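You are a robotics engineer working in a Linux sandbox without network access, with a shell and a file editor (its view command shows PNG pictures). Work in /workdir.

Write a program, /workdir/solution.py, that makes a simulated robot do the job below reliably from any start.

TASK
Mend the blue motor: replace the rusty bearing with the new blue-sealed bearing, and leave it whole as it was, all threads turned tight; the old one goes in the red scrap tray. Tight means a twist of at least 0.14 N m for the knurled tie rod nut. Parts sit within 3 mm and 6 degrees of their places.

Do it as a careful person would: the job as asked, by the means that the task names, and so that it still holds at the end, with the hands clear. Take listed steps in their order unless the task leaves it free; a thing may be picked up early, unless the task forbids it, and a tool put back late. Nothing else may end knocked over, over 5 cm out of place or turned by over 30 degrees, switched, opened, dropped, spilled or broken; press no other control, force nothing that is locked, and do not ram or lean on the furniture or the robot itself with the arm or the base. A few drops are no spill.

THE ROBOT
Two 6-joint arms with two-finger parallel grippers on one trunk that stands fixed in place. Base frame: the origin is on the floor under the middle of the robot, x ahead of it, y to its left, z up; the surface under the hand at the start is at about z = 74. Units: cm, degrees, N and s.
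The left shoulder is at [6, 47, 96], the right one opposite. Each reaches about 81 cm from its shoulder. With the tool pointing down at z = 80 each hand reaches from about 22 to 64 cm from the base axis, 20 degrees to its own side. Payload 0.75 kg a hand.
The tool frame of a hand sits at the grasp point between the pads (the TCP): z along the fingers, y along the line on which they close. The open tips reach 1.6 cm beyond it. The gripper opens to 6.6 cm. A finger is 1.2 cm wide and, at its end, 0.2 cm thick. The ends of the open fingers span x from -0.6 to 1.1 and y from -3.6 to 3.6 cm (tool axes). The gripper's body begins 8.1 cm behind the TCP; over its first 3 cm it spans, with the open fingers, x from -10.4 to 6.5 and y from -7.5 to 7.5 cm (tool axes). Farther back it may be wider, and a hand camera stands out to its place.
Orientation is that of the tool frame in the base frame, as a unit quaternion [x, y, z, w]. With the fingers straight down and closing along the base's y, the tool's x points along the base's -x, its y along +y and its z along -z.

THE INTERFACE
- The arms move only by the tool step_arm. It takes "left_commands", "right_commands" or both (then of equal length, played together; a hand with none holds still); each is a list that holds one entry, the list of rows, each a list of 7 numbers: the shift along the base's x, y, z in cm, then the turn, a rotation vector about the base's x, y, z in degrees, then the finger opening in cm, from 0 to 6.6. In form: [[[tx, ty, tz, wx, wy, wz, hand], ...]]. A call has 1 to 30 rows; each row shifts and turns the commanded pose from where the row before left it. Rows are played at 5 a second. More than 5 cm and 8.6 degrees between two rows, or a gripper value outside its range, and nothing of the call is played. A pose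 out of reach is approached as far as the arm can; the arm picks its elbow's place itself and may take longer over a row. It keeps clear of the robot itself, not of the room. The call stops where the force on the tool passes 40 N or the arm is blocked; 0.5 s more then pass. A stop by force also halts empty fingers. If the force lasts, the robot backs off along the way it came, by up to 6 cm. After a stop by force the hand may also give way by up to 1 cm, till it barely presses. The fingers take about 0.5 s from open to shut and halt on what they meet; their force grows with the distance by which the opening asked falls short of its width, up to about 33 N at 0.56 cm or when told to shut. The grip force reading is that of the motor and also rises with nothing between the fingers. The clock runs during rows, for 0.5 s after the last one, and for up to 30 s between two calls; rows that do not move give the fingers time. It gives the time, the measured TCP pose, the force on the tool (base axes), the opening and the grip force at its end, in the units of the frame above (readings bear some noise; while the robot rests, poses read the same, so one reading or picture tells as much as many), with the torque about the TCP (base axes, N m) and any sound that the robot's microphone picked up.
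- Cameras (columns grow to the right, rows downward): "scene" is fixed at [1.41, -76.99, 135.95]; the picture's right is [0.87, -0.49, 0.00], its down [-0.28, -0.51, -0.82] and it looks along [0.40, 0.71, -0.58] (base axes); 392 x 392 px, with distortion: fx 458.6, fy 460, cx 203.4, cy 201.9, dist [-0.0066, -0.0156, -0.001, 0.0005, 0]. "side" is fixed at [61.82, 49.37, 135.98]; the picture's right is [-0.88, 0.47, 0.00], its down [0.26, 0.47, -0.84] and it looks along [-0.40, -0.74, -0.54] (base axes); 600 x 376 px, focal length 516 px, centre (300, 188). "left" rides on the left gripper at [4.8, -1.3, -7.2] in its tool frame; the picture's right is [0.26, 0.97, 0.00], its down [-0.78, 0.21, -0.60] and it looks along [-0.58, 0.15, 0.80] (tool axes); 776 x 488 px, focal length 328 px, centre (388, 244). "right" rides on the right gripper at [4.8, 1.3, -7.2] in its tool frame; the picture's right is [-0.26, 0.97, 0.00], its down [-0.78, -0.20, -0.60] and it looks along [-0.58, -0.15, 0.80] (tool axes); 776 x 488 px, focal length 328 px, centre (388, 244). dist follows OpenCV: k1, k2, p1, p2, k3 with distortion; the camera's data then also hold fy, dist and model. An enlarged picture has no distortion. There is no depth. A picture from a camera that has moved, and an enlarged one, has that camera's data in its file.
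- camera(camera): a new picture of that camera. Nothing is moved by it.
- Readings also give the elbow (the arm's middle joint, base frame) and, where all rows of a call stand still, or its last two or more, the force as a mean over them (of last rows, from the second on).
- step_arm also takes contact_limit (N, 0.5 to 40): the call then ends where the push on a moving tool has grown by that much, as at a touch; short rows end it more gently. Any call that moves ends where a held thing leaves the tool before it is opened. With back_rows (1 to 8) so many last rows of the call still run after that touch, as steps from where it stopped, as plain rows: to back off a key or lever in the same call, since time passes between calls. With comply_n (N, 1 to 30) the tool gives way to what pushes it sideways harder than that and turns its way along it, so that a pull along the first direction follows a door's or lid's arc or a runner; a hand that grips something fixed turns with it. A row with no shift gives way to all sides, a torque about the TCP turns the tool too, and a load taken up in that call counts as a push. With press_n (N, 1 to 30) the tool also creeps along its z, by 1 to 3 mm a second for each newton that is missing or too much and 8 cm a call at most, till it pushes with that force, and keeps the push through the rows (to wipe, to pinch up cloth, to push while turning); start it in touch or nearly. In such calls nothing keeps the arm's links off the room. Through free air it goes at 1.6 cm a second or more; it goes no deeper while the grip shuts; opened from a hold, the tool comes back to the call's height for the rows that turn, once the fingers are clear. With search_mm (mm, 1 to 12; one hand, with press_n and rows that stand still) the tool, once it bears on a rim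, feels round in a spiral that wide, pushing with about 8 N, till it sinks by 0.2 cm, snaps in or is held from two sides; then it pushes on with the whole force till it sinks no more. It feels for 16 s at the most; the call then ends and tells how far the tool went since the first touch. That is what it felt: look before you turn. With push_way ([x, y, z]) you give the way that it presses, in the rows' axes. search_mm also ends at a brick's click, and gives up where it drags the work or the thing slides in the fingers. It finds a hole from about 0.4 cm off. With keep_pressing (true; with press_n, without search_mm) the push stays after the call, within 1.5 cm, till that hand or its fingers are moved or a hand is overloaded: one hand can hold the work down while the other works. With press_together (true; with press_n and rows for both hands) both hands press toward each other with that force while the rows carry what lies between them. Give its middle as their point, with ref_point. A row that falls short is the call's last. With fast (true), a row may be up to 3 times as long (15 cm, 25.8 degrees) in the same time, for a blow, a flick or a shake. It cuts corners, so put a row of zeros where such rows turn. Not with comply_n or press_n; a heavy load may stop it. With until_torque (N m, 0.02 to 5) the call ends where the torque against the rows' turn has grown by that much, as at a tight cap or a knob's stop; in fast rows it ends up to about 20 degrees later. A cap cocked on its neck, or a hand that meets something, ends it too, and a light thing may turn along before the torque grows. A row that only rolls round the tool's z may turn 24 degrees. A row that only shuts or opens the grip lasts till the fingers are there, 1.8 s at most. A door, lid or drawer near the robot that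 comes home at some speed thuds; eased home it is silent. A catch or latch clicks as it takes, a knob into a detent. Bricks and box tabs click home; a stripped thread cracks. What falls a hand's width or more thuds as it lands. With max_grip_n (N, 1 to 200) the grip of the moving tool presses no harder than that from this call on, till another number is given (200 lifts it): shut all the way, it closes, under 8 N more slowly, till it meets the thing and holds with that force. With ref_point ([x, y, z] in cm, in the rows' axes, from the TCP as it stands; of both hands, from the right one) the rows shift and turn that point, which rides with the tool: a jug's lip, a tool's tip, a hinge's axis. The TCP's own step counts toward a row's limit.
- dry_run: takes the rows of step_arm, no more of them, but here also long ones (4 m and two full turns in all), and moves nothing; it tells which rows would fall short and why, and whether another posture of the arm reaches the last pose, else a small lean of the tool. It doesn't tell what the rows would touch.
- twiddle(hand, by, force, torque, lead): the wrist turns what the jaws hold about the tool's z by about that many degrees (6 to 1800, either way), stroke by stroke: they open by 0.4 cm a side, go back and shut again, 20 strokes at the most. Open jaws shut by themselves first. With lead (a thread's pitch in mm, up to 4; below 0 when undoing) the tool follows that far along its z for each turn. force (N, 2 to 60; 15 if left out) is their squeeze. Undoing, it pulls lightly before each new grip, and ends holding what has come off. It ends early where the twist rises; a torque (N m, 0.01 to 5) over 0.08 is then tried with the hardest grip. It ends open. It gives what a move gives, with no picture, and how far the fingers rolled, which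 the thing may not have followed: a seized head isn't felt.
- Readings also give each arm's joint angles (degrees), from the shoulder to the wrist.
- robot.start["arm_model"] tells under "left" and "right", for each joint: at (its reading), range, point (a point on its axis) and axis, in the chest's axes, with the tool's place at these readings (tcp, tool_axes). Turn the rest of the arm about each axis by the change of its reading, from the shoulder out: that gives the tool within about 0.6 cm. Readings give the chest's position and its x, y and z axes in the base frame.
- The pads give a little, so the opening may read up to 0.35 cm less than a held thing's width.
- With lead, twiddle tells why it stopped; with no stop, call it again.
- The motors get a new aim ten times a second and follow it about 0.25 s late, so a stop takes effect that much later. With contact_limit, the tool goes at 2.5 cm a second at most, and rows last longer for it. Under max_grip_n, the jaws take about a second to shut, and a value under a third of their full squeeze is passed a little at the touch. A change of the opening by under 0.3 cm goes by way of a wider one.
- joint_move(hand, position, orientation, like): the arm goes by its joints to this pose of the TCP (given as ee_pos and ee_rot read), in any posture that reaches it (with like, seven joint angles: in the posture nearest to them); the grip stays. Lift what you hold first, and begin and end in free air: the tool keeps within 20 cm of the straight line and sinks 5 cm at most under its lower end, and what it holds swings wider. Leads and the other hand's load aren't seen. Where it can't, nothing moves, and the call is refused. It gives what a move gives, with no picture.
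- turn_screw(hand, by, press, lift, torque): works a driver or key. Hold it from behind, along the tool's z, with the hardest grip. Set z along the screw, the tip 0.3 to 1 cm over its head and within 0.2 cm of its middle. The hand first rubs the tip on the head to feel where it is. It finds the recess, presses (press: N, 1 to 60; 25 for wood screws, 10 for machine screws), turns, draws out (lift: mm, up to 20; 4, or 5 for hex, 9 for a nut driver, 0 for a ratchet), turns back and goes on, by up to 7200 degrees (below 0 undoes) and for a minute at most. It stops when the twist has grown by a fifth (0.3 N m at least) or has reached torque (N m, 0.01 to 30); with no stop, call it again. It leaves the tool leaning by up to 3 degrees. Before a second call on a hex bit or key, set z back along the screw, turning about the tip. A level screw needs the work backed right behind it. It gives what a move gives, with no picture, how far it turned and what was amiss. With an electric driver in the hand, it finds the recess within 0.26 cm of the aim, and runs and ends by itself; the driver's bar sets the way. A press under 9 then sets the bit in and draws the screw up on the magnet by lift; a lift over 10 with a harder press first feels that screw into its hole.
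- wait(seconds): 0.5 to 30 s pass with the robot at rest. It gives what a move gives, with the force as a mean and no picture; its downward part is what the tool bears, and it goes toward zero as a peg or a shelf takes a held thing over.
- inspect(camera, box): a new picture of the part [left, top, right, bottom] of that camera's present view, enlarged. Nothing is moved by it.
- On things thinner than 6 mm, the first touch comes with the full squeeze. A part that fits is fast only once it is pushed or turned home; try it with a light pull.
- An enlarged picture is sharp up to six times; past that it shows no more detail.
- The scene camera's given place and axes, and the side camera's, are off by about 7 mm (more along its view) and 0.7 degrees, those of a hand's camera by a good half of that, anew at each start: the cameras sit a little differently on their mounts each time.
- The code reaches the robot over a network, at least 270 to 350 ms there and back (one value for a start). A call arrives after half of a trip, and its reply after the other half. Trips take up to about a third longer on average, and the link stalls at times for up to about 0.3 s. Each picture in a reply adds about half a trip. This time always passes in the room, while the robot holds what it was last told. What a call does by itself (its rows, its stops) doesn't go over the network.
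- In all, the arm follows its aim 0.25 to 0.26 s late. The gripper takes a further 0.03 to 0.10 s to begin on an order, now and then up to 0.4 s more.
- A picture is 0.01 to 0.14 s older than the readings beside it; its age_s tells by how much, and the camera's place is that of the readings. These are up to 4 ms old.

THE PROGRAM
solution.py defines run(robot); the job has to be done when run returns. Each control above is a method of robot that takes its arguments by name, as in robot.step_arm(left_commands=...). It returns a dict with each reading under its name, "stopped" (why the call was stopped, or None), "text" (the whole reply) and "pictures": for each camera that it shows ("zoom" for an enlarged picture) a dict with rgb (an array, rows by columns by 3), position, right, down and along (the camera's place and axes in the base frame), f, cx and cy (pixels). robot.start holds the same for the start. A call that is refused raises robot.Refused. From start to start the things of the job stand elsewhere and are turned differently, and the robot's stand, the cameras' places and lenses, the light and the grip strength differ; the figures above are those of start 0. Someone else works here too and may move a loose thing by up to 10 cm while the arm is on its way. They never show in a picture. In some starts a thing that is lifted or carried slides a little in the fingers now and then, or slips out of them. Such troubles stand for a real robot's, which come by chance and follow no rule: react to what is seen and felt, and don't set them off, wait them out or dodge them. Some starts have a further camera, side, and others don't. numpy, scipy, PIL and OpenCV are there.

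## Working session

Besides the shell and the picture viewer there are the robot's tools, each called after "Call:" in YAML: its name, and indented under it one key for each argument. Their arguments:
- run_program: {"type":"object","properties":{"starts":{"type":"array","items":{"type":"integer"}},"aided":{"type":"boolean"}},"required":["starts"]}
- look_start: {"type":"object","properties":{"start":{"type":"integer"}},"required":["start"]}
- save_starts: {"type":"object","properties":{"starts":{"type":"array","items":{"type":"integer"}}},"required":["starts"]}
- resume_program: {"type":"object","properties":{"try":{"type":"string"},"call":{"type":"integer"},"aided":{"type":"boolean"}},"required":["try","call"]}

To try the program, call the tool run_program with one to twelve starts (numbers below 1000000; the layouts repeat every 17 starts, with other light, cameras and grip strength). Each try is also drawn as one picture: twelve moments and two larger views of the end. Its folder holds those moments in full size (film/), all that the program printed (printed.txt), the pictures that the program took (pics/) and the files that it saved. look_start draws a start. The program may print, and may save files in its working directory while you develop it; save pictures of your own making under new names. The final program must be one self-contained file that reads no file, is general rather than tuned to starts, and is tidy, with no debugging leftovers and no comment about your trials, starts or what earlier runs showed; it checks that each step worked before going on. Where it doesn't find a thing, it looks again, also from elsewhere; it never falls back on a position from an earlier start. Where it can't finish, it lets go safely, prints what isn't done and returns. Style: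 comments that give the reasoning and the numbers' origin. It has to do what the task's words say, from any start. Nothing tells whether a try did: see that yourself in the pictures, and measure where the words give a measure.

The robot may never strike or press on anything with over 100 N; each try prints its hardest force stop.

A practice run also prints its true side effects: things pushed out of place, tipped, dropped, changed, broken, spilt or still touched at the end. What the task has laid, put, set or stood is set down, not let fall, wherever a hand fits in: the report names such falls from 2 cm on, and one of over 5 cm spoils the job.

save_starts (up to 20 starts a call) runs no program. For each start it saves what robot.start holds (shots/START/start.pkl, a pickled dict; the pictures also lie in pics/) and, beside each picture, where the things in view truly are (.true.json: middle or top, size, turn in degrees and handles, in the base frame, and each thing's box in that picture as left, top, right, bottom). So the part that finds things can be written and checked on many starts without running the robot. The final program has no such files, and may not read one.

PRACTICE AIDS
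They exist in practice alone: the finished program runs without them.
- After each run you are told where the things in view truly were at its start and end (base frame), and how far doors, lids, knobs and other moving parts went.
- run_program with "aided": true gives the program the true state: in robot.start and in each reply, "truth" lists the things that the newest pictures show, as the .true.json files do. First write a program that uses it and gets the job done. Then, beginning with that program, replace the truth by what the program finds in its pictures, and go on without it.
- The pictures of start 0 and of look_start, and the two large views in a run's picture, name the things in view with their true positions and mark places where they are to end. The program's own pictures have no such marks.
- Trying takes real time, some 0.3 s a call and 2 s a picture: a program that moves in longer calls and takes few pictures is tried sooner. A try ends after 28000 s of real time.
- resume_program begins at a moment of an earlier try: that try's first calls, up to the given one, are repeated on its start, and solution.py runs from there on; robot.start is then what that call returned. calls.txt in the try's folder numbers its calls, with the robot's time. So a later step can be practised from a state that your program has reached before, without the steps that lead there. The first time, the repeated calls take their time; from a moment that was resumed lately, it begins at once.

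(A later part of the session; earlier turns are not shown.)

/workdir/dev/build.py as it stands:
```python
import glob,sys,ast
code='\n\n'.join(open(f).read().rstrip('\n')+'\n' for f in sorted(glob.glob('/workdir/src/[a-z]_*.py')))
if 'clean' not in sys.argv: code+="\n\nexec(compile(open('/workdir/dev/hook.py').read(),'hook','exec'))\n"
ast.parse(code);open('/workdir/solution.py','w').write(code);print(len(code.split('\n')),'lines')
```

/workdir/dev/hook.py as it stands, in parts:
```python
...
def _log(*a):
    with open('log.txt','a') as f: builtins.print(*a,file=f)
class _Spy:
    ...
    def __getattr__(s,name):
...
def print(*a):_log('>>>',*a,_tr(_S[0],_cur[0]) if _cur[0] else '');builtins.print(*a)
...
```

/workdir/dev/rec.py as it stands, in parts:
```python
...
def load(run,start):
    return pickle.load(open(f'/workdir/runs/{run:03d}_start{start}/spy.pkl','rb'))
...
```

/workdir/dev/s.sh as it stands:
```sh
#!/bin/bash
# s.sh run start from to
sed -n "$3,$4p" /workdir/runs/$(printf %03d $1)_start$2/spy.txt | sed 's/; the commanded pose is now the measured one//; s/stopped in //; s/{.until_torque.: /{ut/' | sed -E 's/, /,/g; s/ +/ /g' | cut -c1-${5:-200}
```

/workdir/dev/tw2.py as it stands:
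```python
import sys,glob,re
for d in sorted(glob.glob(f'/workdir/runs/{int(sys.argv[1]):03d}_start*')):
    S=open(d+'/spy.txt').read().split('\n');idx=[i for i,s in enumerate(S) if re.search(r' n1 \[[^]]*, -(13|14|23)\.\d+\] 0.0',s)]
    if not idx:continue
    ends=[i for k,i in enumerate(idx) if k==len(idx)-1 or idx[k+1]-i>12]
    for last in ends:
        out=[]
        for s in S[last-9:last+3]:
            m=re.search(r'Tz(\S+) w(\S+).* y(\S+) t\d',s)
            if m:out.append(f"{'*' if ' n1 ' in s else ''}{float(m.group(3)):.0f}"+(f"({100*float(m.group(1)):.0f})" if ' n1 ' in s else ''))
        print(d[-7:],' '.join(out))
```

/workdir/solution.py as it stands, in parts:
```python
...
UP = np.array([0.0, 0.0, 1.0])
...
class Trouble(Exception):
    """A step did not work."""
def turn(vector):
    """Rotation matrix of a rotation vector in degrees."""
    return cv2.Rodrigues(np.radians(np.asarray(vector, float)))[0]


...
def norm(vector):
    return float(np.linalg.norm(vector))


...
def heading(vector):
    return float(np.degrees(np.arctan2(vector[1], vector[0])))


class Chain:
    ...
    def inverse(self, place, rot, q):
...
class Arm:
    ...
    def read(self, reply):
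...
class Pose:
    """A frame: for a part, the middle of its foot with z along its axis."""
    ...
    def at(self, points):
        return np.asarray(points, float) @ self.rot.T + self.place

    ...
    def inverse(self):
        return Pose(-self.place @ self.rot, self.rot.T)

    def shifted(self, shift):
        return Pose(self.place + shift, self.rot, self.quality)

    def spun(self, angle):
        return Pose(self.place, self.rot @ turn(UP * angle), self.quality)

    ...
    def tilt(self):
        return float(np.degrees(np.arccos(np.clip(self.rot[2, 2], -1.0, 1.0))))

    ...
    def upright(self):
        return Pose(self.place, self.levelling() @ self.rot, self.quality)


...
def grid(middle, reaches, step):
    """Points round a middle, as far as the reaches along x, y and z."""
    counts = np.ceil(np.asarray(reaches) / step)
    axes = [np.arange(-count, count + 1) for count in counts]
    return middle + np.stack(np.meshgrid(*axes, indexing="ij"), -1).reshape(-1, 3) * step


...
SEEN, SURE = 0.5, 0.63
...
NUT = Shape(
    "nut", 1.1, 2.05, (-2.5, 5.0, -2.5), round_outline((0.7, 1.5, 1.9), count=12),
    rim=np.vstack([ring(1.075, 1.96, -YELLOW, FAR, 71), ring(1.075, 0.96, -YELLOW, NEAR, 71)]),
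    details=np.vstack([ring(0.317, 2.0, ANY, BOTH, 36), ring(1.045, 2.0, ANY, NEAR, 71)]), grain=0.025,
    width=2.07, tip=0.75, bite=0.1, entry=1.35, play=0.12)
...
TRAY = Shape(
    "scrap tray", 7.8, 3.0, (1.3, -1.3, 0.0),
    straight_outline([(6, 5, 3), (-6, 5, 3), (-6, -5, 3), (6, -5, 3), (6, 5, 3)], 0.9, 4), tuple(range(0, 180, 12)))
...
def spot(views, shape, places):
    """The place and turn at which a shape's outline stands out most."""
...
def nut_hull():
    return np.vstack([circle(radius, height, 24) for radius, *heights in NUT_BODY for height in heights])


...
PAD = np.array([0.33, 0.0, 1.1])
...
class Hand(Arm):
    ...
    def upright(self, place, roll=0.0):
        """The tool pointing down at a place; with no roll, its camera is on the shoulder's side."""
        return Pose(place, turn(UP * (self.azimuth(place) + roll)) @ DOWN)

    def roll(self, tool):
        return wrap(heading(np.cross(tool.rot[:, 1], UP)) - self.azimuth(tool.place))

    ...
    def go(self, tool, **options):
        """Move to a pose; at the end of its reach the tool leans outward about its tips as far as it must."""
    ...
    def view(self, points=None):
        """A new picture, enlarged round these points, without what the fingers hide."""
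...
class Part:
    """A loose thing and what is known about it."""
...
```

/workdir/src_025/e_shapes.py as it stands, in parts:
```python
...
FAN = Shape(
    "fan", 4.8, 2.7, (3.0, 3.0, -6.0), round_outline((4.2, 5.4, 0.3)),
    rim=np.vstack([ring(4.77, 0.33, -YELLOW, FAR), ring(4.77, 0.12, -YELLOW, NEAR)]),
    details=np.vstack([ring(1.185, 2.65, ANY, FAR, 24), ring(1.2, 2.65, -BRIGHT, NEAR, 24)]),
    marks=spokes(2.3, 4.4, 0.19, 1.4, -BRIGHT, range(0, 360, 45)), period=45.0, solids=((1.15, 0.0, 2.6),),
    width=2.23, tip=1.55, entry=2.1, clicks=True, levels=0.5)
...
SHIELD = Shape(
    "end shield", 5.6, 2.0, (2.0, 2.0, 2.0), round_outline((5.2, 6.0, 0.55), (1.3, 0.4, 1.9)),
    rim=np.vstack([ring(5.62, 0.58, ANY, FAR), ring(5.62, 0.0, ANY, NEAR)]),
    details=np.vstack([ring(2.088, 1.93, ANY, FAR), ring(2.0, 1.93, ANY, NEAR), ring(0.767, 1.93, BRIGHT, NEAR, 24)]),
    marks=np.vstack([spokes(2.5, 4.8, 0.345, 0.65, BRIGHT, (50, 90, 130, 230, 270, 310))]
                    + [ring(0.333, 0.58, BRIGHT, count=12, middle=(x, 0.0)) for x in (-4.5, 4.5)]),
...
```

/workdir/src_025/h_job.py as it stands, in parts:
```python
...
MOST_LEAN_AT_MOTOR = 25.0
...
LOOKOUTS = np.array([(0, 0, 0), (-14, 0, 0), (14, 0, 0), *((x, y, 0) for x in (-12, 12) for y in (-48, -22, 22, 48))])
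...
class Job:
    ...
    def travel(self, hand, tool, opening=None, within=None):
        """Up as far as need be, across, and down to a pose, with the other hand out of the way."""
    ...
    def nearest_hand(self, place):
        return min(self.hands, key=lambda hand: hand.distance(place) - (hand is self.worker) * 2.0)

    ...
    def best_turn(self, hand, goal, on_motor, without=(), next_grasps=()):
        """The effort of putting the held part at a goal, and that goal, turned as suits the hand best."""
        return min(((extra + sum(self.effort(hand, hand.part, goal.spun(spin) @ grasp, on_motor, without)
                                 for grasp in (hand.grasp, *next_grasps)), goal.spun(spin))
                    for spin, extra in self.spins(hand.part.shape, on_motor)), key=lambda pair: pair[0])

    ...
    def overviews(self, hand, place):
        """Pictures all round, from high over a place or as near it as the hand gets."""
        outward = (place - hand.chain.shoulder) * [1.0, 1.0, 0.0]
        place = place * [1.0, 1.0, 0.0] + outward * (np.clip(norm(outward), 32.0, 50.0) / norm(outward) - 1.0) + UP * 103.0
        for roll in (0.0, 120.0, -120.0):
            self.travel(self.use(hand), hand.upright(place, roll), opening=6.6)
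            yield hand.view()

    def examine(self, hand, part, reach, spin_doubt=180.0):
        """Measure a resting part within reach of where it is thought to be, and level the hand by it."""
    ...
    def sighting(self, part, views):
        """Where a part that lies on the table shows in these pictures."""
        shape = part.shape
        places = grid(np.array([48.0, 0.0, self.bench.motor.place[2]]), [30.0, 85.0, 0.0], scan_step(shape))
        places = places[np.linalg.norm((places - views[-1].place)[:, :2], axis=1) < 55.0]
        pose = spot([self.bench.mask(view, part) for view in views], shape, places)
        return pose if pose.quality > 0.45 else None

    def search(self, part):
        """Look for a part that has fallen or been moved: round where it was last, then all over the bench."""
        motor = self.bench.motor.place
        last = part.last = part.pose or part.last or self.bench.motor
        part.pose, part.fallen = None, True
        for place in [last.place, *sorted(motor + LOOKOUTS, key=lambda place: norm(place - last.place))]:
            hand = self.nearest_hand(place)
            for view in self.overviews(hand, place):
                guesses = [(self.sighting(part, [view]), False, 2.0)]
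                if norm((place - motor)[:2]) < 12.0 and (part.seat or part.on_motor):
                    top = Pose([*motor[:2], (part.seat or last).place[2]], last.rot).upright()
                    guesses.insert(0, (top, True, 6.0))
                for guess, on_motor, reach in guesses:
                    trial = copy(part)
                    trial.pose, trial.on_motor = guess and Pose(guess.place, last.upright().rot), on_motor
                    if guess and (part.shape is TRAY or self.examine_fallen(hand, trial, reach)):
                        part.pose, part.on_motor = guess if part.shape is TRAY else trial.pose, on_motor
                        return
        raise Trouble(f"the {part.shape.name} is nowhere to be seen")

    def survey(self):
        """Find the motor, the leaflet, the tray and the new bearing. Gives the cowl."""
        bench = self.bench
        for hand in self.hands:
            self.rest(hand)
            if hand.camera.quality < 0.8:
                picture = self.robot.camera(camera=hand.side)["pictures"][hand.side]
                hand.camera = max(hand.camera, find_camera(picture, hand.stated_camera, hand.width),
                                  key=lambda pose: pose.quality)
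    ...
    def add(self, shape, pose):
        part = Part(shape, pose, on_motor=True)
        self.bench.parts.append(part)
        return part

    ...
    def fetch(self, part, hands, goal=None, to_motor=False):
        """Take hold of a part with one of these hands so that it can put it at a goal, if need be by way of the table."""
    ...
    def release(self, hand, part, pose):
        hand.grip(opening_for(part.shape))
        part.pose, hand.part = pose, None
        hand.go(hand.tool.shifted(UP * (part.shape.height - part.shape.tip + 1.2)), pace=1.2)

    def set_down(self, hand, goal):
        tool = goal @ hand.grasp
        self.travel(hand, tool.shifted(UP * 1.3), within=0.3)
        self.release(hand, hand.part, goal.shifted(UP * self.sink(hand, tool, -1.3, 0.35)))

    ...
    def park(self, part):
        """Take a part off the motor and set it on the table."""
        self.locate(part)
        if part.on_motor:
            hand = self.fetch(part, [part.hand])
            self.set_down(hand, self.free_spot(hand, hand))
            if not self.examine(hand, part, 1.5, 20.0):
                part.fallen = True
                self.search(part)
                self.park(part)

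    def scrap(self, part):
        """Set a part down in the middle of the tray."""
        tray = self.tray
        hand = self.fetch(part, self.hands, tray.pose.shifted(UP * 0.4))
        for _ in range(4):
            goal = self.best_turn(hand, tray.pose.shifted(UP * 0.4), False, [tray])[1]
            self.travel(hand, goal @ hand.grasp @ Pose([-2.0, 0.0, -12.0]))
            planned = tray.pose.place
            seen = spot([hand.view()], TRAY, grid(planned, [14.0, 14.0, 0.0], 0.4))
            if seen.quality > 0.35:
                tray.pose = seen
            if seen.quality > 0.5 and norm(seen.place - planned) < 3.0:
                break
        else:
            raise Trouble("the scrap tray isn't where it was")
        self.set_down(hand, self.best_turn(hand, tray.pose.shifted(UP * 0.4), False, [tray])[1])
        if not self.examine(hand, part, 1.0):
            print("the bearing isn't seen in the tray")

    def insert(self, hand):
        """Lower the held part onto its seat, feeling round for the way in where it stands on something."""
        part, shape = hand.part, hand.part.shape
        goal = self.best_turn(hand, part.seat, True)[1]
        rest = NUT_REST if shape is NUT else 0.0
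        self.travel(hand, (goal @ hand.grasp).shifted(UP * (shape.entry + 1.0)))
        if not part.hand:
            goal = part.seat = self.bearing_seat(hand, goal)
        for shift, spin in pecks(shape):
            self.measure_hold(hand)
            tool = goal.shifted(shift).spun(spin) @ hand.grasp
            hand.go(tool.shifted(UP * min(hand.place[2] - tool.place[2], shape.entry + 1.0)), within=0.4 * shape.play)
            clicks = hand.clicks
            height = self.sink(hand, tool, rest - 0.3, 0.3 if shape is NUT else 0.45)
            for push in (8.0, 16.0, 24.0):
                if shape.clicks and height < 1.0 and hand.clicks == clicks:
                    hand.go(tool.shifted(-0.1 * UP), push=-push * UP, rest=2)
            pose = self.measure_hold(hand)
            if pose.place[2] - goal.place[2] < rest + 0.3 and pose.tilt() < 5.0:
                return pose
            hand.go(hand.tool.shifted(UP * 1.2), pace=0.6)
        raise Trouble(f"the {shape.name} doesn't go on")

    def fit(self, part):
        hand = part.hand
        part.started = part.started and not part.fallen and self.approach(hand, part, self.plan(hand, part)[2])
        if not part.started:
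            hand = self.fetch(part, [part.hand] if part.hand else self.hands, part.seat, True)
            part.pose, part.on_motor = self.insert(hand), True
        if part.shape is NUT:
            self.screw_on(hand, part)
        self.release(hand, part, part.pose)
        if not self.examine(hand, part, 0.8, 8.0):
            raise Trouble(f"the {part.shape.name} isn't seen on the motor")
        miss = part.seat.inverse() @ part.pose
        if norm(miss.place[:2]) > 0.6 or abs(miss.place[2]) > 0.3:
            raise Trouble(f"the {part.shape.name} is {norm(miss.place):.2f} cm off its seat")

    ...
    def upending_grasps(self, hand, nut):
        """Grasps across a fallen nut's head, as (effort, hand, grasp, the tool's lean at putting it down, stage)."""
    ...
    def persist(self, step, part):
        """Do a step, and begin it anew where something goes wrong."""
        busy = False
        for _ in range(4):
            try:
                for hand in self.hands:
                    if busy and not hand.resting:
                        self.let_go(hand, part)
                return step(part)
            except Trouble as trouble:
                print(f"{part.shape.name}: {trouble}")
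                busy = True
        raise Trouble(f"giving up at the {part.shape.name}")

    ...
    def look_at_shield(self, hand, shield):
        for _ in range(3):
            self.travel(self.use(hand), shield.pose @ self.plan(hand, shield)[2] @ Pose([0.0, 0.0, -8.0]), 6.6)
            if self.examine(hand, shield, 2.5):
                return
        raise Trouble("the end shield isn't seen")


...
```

```bash
cd /workdir && dev/s.sh 25 36 555 584 190; python3 - <<'E'
import pickle,numpy as np
np.set_printoptions(suppress=True,precision=1,linewidth=200)
d=pickle.load(open('runs/025_start36/spy.pkl','rb'))
print([ (k,v) for k,v in d['calls'][-60]['r'].items() if 'joint' in k])
E
python3 dev/tw2.py 25 | cut -c1-170
```

```text
555 l t1148.7 n3 [-0.29,0.04,-0.11,0.32,0.23,-0.1] 3.43 -> [37.57,32.97,77.56] F[-1.2,1.9,2.7] Tz0.04 w3.45 g0.0 T[37.2,33.0,75.3] y-58.0 t0
556 l t1150.8 n5 [0.16,0.04,0.8,-0.29,-0.23,0.37] 0.0 -> [37.35,33.04,77.63] F[1.21,-0.6,-0.05] Tz-0.04 w2.28 g33.3 T[37.1,33.1,75.4] y-58.0 t1
557 l t1152.7 n5 [0.3,-0.25,1.58,-0.18,-0.89,-0.8] 0.0 -> [37.51,32.96,78.96] F[-0.3,0.7,-5.6] Tz0.07 w2.28 g33.0 T[37.2,33.0,76.7] y-59.0 t0
558 l t1155.8 n11 [-0.4,-0.02,15.08,-0.01,0.27,-0.14] 0.0 -> [37.49,32.75,94.0] F[0.2,0.1,-4.8] Tz-0.05 w2.28 g33.2 T[37.1,32.7,91.8] y-60.0 t0
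559 l t1158.8 n11 [-0.3,-18.11,-0.71,1.57,0.16,-30.75] 0.0 -> [37.38,14.74,93.86] F[-5.6,6.9,-2.3] Tz0.07 w2.28 g32.4 T[37.1,15.0,91.8] y-91.0 t0
560 l t1160.3 n3 [-0.07,0.21,-0.91,-0.04,0.44,1.14] 0.0 -> [37.49,14.67,93.42] F[1.0,0.1,3.2] Tz0.03 w2.28 g33.0 T[37.2,14.9,91.3] y-90.0 t0
561 inspect {'camera': 'left','box': [119,0,674,348]} pic54
562 l t1162.4 n3 [0.07,0.05,1.63,-1.39,-0.63,0.15] 0.0 -> [37.36,14.77,93.57] F[1.7,-3.1,-4.2] Tz-0.04 w2.28 g33.1 T[37.0,15.0,91.5] y-90.0 t0
563 l t1163.9 n3 [-0.2,0.08,-0.09,0.43,-0.06,-0.36] 0.0 -> [37.38,14.79,93.74] F[6.6,-7.4,0.1] Tz-0.01 w2.28 g33.0 T[37.1,15.0,91.7] y-90.0 t0
564 l t1165.3 n3 [-0.25,-0.03,-0.12,0.19,0.18,-0.26] 0.0 -> [37.16,14.85,93.54] F[5.5,-5.5,-1.9] Tz0.01 w2.28 g32.4 T[36.8,15.1,91.5] y-90.0 t0
565 l t1166.8 n3 [0.29,0.28,0.03,-0.03,-0.03,0.52] 0.0 -> [37.25,15.0,93.62] F[7.1,-7.7,-0.5] Tz-0.01 w2.28 g33.1 T[36.9,15.2,91.5] y-90.0 t0
566 l t1168.2 n3 [-0.29,-0.24,-0.7,0.65,0.62,-0.49] 0.0 -> [37.16,14.97,93.6] F[-0.7,1.3,-1.0] Tz0.03 w2.28 g32.8 T[36.8,15.2,91.5] y-90.0 t0
567 l t1169.7 n3 [0.1,0.16,-0.96,0.66,0.61,0.24] 0.0 -> [37.16,14.97,93.17] F[1.0,-0.8,3.6] Tz0.04 w2.28 g32.9 T[36.8,15.2,91.1] y-90.0 t0
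568 l t1171.2 n3 [0.12,0.13,-0.44,0.0,0.03,0.23] 0.0 -> [37.17,15.05,92.71] F[0.2,-0.1,2.8] Tz0.02 w2.28 g33.0 T[36.8,15.2,90.6] y-90.0 t0
569 l t1173.0 n5 [-0.13,-0.12,-0.44,0.0,0.03,-0.23] 0.0 -> [37.13,15.06,92.21] F[-0.2,1.5,2.0] Tz0.0 w2.28 g32.6 T[36.8,15.3,90.1] y-90.0 t1
570 l t1174.5 n3 [0.0,0.01,-0.45,0.01,0.03,0.0] 0.0 -> [37.16,15.05,92.13] F[0.1,-0.2,9.5] Tz0.01 w2.28 g32.9 T[36.8,15.3,90.1] y-90.0 t1
571 inspect {'camera': 'left','box': [126,0,665,338]} pic55
572 l t1177.2 n6 [0.28,-0.24,3.57,-1.28,-1.32,0.07] 0.0 -> [37.24,14.94,93.75] F[0.3,-1.0,-5.1] Tz-0.01 w2.28 g33.3 T[36.9,15.2,91.7] y-90.0 t1
573 inspect {'camera': 'left','box': [126,0,664,338]} pic56
574 l t1179.3 n3 [0.15,0.46,-1.24,0.98,0.32,0.09] 0.0 -> [37.49,15.13,93.6] F[3.4,-4.0,1.2] Tz0.02 w2.28 g33.0 T[37.2,15.3,91.5] y-90.0 t0
575 l t1180.7 n3 [-0.44,-0.36,-0.7,0.22,1.07,-0.27] 0.0 -> [37.2,14.95,93.36] F[0.3,-0.5,1.7] Tz-0.05 w2.28 g33.9 T[36.9,15.1,91.3] y-90.0 t0
576 l t1182.2 n3 [0.87,-0.16,1.4,-1.26,-1.96,0.26] 0.0 -> [37.66,14.81,93.84] F[-2.9,3.5,-2.4] Tz0.05 w2.28 g33.2 T[37.4,15.0,91.8] y-90.0 t1
577 l t1183.8 n3 [-0.59,0.27,-0.63,0.73,1.02,-0.13] 0.0 -> [37.39,14.97,93.59] F[4.8,-4.9,0.7] Tz-0.01 w2.28 g33.4 T[37.1,15.2,91.5] y-90.0 t0
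578 l t1185.2 n3 [0.01,0.09,-0.06,0.23,-0.08,-0.07] 0.0 -> [37.38,15.0,93.57] F[2.9,-3.0,0.0] Tz0.04 w2.28 g32.9 T[37.0,15.2,91.5] y-90.0 t0
579 l t1186.7 n3 [-0.02,0.06,-1.03,0.7,0.61,-0.02] 0.0 -> [37.34,15.03,93.14] F[1.1,-0.3,3.0] Tz0.01 w2.28 g33.2 T[37.0,15.2,91.0] y-90.0 t0
580 l t1188.2 n3 [-0.07,-0.06,-0.44,-0.16,0.2,0.08] 0.0 -> [37.31,15.07,92.59] F[1.6,-2.2,1.0] Tz0.02 w2.28 g33.8 T[37.0,15.3,90.5] y-90.0 t0
581 l t1189.6 n3 [-0.01,0.01,-0.44,0.0,0.03,0.0] 0.0 -> [37.3,15.08,92.31] F[0.6,-0.4,3.4] Tz0.03 w2.28 g32.7 T[37.0,15.3,90.2] y-90.0 t1
582 l t1191.5 n5 [-0.0,0.0,-0.44,0.0,0.03,0.0] 0.0 -> [37.27,15.14,92.13] F[-1.2,1.3,10.4] Tz0.02 w2.28 g33.3 T[36.9,15.4,90.1] y-90.0 t1
583 inspect {'camera': 'left','box': [126,0,664,338]} pic57
584 l t1194.2 n6 [0.05,-0.04,3.33,-1.04,-0.92,-0.06] 0.0 -> [37.16,15.24,93.53] F[0.8,-0.5,-4.7] Tz0.03 w2.27 g33.3 T[36.8,15.5,91.5] y-90.0 t1
[('left_joint angles', [47.2, 21.3, 0.0, 85.9, -2.8, 74.4, 2.1]), ('right_joint angles', [28.3, -21.3, 0.0, 114.5, -0.5, 86.0, 0.3]), ("left joints allow a turn about the tool's z of", [170.0, -170.0])]
start34 *-66(12) *-72(13) -72 -72 -72 *-75(18) -75 -75 -75 *-75(19) -76 -76
start34 -48 -48 -48 -48 *-48(15) -48 -48 -48 *-48(11) *-57(24) -57 -57
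start35 *-56(7) *-79(6) *-104(-2) *-120(6) *-134(19) -135 -135 -135 *-135(9) *-136(21) -136 -136
start35 *-21(12) *-39(23) -40 -40 -40 *-40(15) -40 -40 -40 *-44(20) -44 -44
start36 *-39(13) -39 -39 -39 -39 *-40(18) -40 -40 -40 *-40(20) -40 -40
start36 23 25 *2(11) *-22(12) *-37(8) *-45(29) -45 -45 -45 *-48(26) -49 -49
start37 *-19(6) *-41(23) -41 -41 -41 *-45(16) -45 -45 -45 *-52(27) -52 -52
start37 *64(2) *40(5) *16(3) *-8(5) *-31(13) -31 -31 -31 -31 *-40(20) -40 -40
start38 *86(0) *62(2) *38(2) *14(1) *-10(1) *-33(14) -33 -33 -33 *-43(21) -44 -44
start38 *97(0) *74(3) *50(3) *26(2) *2(3) *-21(16) -21 -21 -21 *-25(22) -25 -25
start39 *55(5) *32(4) *7(3) *-16(7) *-40(10) *-62(27) -63 -63 -62 *-68(39) -68 -68
start39 *61(3) *37(1) *13(10) *-10(3) *-34(12) *-55(33) -56 -56 -56 *-61(38) -61 -61
start41 *55(6) *31(5) *6(3) *-18(-1) *-41(10) *-61(32) -62 -62 -62 *-67(30) -67 -67
start41 *55(8) *30(-1) *7(5) *-17(8) *-31(6) *-39(30) -40 -40 -40 *-40(20) -40 -40
start42 *33(4) *9(-4) *-16(1) *-39(8) *-61(31) -61 -61 -61 -61 *-67(29) -67 -67
start42 *61(0) *37(5) *13(7) *-11(7) *-34(25) -34 -34 -34 -34 *-35(23) -36 -36
start43 *32(4) *9(2) *-15(-1) *-39(4) *-62(14) -63 -63 -62 *-67(10) *-75(28) -75 -75
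start43 *56(6) *32(2) *8(3) *-15(7) *-36(24) -37 -37 -37 -36 *-46(27) -46 -46
start44 -73 -73 -73 *-74(14) -74 -74 -74 -73 *-74(8) *-82(28) -82 -82
start44 *76(-1) *52(1) *27(0) *4(3) *-20(5) *-43(20) -43 -43 -43 *-51(20) -51 -51
start46 -76 -76 *-76(16) -76 -76 -76 -76 -76 *-76(11) *-80(30) -80 -80
start46 *97(1) *73(-1) *49(0) *25(3) *1(4) *-23(16) -23 -23 -23 *-35(27) -35 -35
```

```bash
cd /workdir && python3 - <<'E'
import re
p='src/h_job.py';s=open(p).read()
old=s[s.index("    def search(self, part):"):s.index("    def survey(self):")]
new='''    def recognise(self, hand, view, part, last):
        """Try the likely places of a lost part: its seat, elsewhere on the motor, where it shows on the table."""
        motor, seen = self.bench.motor.place, self.sighting(part, [view])
        if part.shape is TRAY:
            part.pose = seen
            return bool(seen)
        guesses = [(Pose(seen.place, last.upright().rot), False, True, 2.0)] if seen else []
        if part.seat and norm((hand.place - motor)[:2]) < 16.0:
            top = Pose([*motor[:2], part.seat.place[2]], last.upright().rot)
            guesses = [(part.seat, True, False, 0.6), (top, True, True, 6.0)] + guesses
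        for guess, on_motor, fallen, reach in guesses:
            trial = copy(part)
            trial.pose, trial.on_motor, trial.fallen = guess, on_motor, fallen
            if self.examine(hand, trial, reach) and trial.pose.quality > SURE:
                part.pose, part.on_motor, part.fallen = trial.pose, on_motor, fallen
                return True
        return False

    def search(self, part):
        """Look for a part that has fallen or been moved: round where it was last, then all over the bench."""
        last = part.last = part.pose or part.last or self.bench.motor
        part.pose, part.started = None, False
        for place in [last.place, *sorted(self.bench.motor.place + LOOKOUTS, key=lambda place: norm(place - last.place))]:
            hand = self.nearest_hand(place)
            if any(self.recognise(hand, view, part, last) for view in self.overviews(hand, place)):
                return
        raise Trouble(f"the {part.shape.name} is nowhere to be seen")

'''
s=s.replace(old,new)
old=s[s.index("    def scrap(self, part):"):s.index("    def insert(self, hand):")]
new='''    def look_at_tray(self, hand):
        """Find the tray under the hand. False if it isn't where it was thought to be."""
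        planned = self.tray.pose.place
        seen = spot([hand.view()], TRAY, grid(planned, [14.0, 14.0, 0.0], 0.4))
        if seen.quality > 0.35:
            self.tray.pose = seen
        return seen.quality > 0.5 and norm(seen.place - planned) < 3.0

    def scrap(self, part):
        """Set a part down in the middle of the tray."""
        tray = self.tray
        hand = self.fetch(part, self.hands, tray.pose.shifted(UP * 0.4))
        for _ in range(4):
            effort, goal = self.best_turn(hand, tray.pose.shifted(UP * 0.4), False, [tray])
            if effort == np.inf:
                raise Trouble("this hand doesn't get at the scrap tray")
            lookout = goal @ hand.grasp @ Pose([-2.0, 0.0, -12.0])
            self.travel(hand, lookout)
            if self.look_at_tray(hand):
                break
        else:
            self.search(tray)
            raise Trouble("the scrap tray isn't where it was")
        self.set_down(hand, self.best_turn(hand, tray.pose.shifted(UP * 0.4), False, [tray])[1])
        self.examine(hand, part, 1.0)
        hand.go(lookout)
        self.look_at_tray(hand)
        if np.any(np.abs(tray.pose.inverse().at(part.pose.place)[:2]) > [6.0, 5.0]):
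            raise Trouble("it doesn't lie in the tray")

'''
s=s.replace(old,new)
s=s.replace('''            tool = goal.shifted(shift).spun(spin) @ hand.grasp
''','''            tool = goal.shifted(shift).spun(spin) @ hand.grasp
            if 180.0 - tool.tilt() > MOST_LEAN_AT_MOTOR + 5.0:
                raise Trouble("it has swung too far in the fingers")
''')
s=s.replace('''            if not self.examine(hand, part, 1.5, 20.0):
                part.fallen = True
                self.search(part)
''','''            if not self.examine(hand, part, 1.5, 20.0):
                self.search(part)
''')
s=s.replace("part.started = part.started and not part.fallen and self.approach","part.started = part.started and self.approach")
s=s.replace("        part.pose, part.fallen = None, True\n\n    def persist","        part.pose = None\n\n    def persist")
s=s.replace("except Trouble as trouble:\n                print(f\"{part","except (Trouble, self.robot.Refused) as trouble:\n                print(f\"{part")
open(p,'w').write(s)
E
python3 dev/build.py && cat > dev/t2.py <<'E'
import pickle,sys,time,collections
src=open('/workdir/solution.py').read().split("exec(compile")[0];exec(src)
np.set_printoptions(suppress=True,precision=1,linewidth=200)
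class R:
    Refused=Exception
r=R();r.start=pickle.load(open('/workdir/shots/0/start.pkl','rb'))
J=Job(r);J.bench.motor=Pose([42,10,74]);J.bench.leaflet=Pose([66,-10,74]);J.tray.pose=Pose([35,-22,74]);J.new.pose=Pose([40,-6,74])
nut=Part(NUT);J.bench.parts.append(nut)
rng=np.random.default_rng(0)
for tilt in(66,90,180):
  C=collections.Counter();t=time.time()
  for k in range(25):
    while 1:
        p=np.array([rng.uniform(21,54),rng.uniform(-15,50),75])
        if norm((p-J.bench.motor.place)[:2])>11:break
    rot=turn(UP*rng.uniform(0,360))@turn([0,tilt,0]);nut.pose=Pose(p-rot[:,2],rot);nut.pose=nut.pose.shifted(UP*(74-nut.pose.at(nut_hull())[:,2].min()))
    e,h,g,lean,stage=min((pl for h in J.hands for pl in J.upending_grasps(h,nut)),key=lambda p:p[0])
    tool=nut.pose@g
    C[stage if e<np.inf else 'none']+=1
    if k<8 or e==np.inf:print(tilt,p,'head %.0f'%heading(rot[:,2]),h.side,'e%.1f'%e,'stage',stage,'put',lean,'tooltilt %.0f'%(180-tool.tilt()),'side %.2f'%tool.rot[2,1],'roll %.0f'%h.roll(tool),'pad',g.at(PAD))
  print(tilt,C,(time.time()-t)/25)
E
python3 dev/t2.py
```

```text
1497 lines
66 [ 22.4 -13.9  75. ] head -67 right e6.9 stage 0 put 39.0 tooltilt 27 side -0.00 roll -129 pad [0.  0.  1.5]
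66 [51.1 24.4 75. ] head -97 left e21.5 stage 1 put 1.0 tooltilt 15 side -0.00 roll -70 pad [0.  0.  1.5]
66 [38.9 45.8 75. ] head -66 left e2.3 stage 0 put 33.0 tooltilt 33 side 0.00 roll -62 pad [-0.  -0.   1.5]
66 [21.1 40.7 75. ] head 12 left e2.7 stage 0 put 30.0 tooltilt 36 side 0.00 roll 32 pad [-0.   0.   1.5]
66 [45.1 -3.6 75. ] head -49 right e8.6 stage 0 put 46.0 tooltilt 22 side 0.24 roll -90 pad [-0.  -0.   1.5]
66 [ 34.9 -13.2  75. ] head 45 right e19.8 stage 0 put 36.0 tooltilt 37 side 0.46 roll 9 pad [-0.3 -0.   1.6]
66 [43.1 27.1 75. ] head -138 left e17.1 stage 0 put 46.0 tooltilt 16 side 0.24 roll -103 pad [-0.  -0.   1.5]
66 [33.7 49.8 75. ] head -7 left e2.2 stage 0 put 33.0 tooltilt 33 side -0.00 roll -12 pad [ 0.  -0.   1.5]
66 Counter({0: 21, 1: 4}) 0.7408909702301025
90 [ 52.9 -14.   75. ] head -49 right e28.1 stage 1 put -19.0 tooltilt 17 side -0.26 roll 96 pad [-0.1  0.   1.5]
90 [53.4 47.2 75. ] head 54 left e6.3 stage 0 put 46.0 tooltilt 36 side 0.00 roll 52 pad [-0.   0.   1.5]
90 [53.1 42.8 75. ] head -64 left e6.3 stage 0 put 46.0 tooltilt 36 side 0.00 roll -57 pad [-0.  -0.   1.5]
90 [36.8  0.1 75. ] head -71 right e11.7 stage 0 put -38.0 tooltilt 48 side 0.00 roll 53 pad [ 0.  -0.   1.5]
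90 [51.5  2.3 75. ] head -166 left einf stage 1 put -38.0 tooltilt 51 side 0.00 roll 58 pad [-0.   0.   1.5]
90 [35.6 45.5 75. ] head 15 left e6.1 stage 0 put 46.0 tooltilt 36 side 0.00 roll 17 pad [-0.  -0.   1.5]
90 [45.2 24.9 75. ] head 10 left e6.2 stage 0 put 46.0 tooltilt 36 side -0.00 roll 38 pad [-0.  -0.   1.5]
90 [ 44.7 -14.   75. ] head -87 right e14.1 stage 0 put 46.0 tooltilt 42 side -0.00 roll -126 pad [ 0.  -0.   1.5]
90 [53.8  5.5 75. ] head 66 left einf stage 1 put -38.0 tooltilt 51 side 0.00 roll -73 pad [-0.  -0.   1.5]
90 Counter({0: 16, 1: 7, 'none': 2}) 0.7631373405456543
180 [50.  37.8 75. ] head -120 left e29.6 stage 1 put 46.0 tooltilt 33 side -0.00 roll -3 pad [0.  0.  1.1]
180 [52.6 45.2 75. ] head -91 left e29.7 stage 1 put 46.0 tooltilt 33 side -0.00 roll 31 pad [-0.  -0.   1.1]
180 [49.4  1.1 75. ] head 51 right e35.0 stage 1 put -38.0 tooltilt 48 side -0.00 roll 33 pad [-0.  0.  1.]
180 [43.1 31.5 75. ] head 60 left e29.6 stage 1 put 46.0 tooltilt 33 side 0.00 roll -7 pad [ 0.  -0.   1.1]
180 [34.1 44.2 75. ] head -158 left e29.6 stage 1 put 46.0 tooltilt 33 side -0.00 roll -2 pad [0.  0.  1.1]
180 [40.1 -2.4 75. ] head -171 right e32.6 stage 1 put -38.0 tooltilt 36 side 0.00 roll 32 pad [-0.   0.   1.1]
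180 [38.3 -9.2 75. ] head -7 right e34.3 stage 1 put 46.0 tooltilt 27 side 0.00 roll -145 pad [ 0.  -0.   1.1]
180 [ 39.9 -14.6  75. ] head -82 right e37.4 stage 1 put 46.0 tooltilt 30 side -0.00 roll 24 pad [-0.   0.   1.1]
180 Counter({1: 25}) 1.6495966911315918
```

```bash
cd /workdir && cat > dev/slipper.py <<'E'
# dev only: lets a lifted part fall 2-4 s after lift-off, as the real slips do
_armed=[None];_want=[lambda part:False];_rng=[None]
def _r():
    if _rng[0] is None:_rng[0]=np.random.default_rng(int(abs(_S[1].hands[0].camera.place[0])*1e5))
    return _rng[0]
_lift0=Job.lift
def _lift(self,hand):
    if _want[0](hand.part):_armed[0]=(hand,_S[0].clock+.6+_r().uniform(2,4))
    _lift0(self,hand)
Job.lift=_lift
def _step(s,**k):
    g=_Spy.__getattr__(s,'step_arm')
    if _armed[0]:
        hand,T=_armed[0];key=hand.side+'_commands'
        if not hand.part:_armed[0]=None
        elif key in k:
            rows=k[key][0];i=max(0,int((T-s.clock-.3)*5))
            if i<len(rows):
                w=hand.width+.6;_armed[0]=None
                k[key]=[(rows[:i]+[r[:6]+[w] for r in rows[i:i+2]])[-27:]+[[0]*6+[w]]*(i+1>=len(rows))+[[0]*6+[0]]*2]
                r=dict(g(**k));r['stopped']='slip';_log('>>> SLIP',hand.part.shape.name,r[hand.side+'_ee_pos']);return r
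    return g(**k)
_Spy.step_arm=_step
E
cat > dev/drop2.py <<'E'
exec(compile(open('/workdir/dev/slipper.py').read(),'slipper','exec'))
_left=[0]
def _w(part):
    if _left[0]>0:_left[0]-=1;return True
_want[0]=_w
def _loose(self,nut):
    hand=self.fetch(nut,[nut.hand],nut.seat,True)
    nut.pose,nut.on_motor=self.insert(hand),True
    self.release(hand,nut,nut.pose)
def _work(self):
    bench=self.bench
    cowl=self.survey();cowl.hand=self.worker
    _left[0]=int(_r().random()<.5);self.persist(self.park,cowl)
    bench.motor=Pose(cowl.seat.place-UP*9.6)
    fan=self.add(FAN,bench.motor.shifted(UP*12.9));fan.hand=self.worker
    _left[0]=int(_r().random()<.5);self.persist(self.park,fan)
    shield=self.add(SHIELD,bench.motor.shifted(UP*10.0))
    self.look_at_shield(self.worker,shield)
    nuts=[self.add(NUT,shield.pose@Pose([x,0,.6])) for x in(-4.5,4.5)]
    nut=nuts[int(_r().random()<.5)]
    nut.hand=self.nearest_hand(nut.pose.place)
    if nut.hand is not self.worker:self.look_at_shield(nut.hand,shield)
    for k in range(3):
        _left[0]=1;self.persist(self.park,nut);_log('>>> PARKED')
        if _S[0].clock>850:break
        _left[0]=1;self.persist(lambda n:_loose(self,n),nut);_log('>>> ON ROD')
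        if _S[0].clock>850:break
Job.work=_work
E
echo drop2 > dev/mode.txt; python3 dev/build.py
```

```text
1497 lines
```

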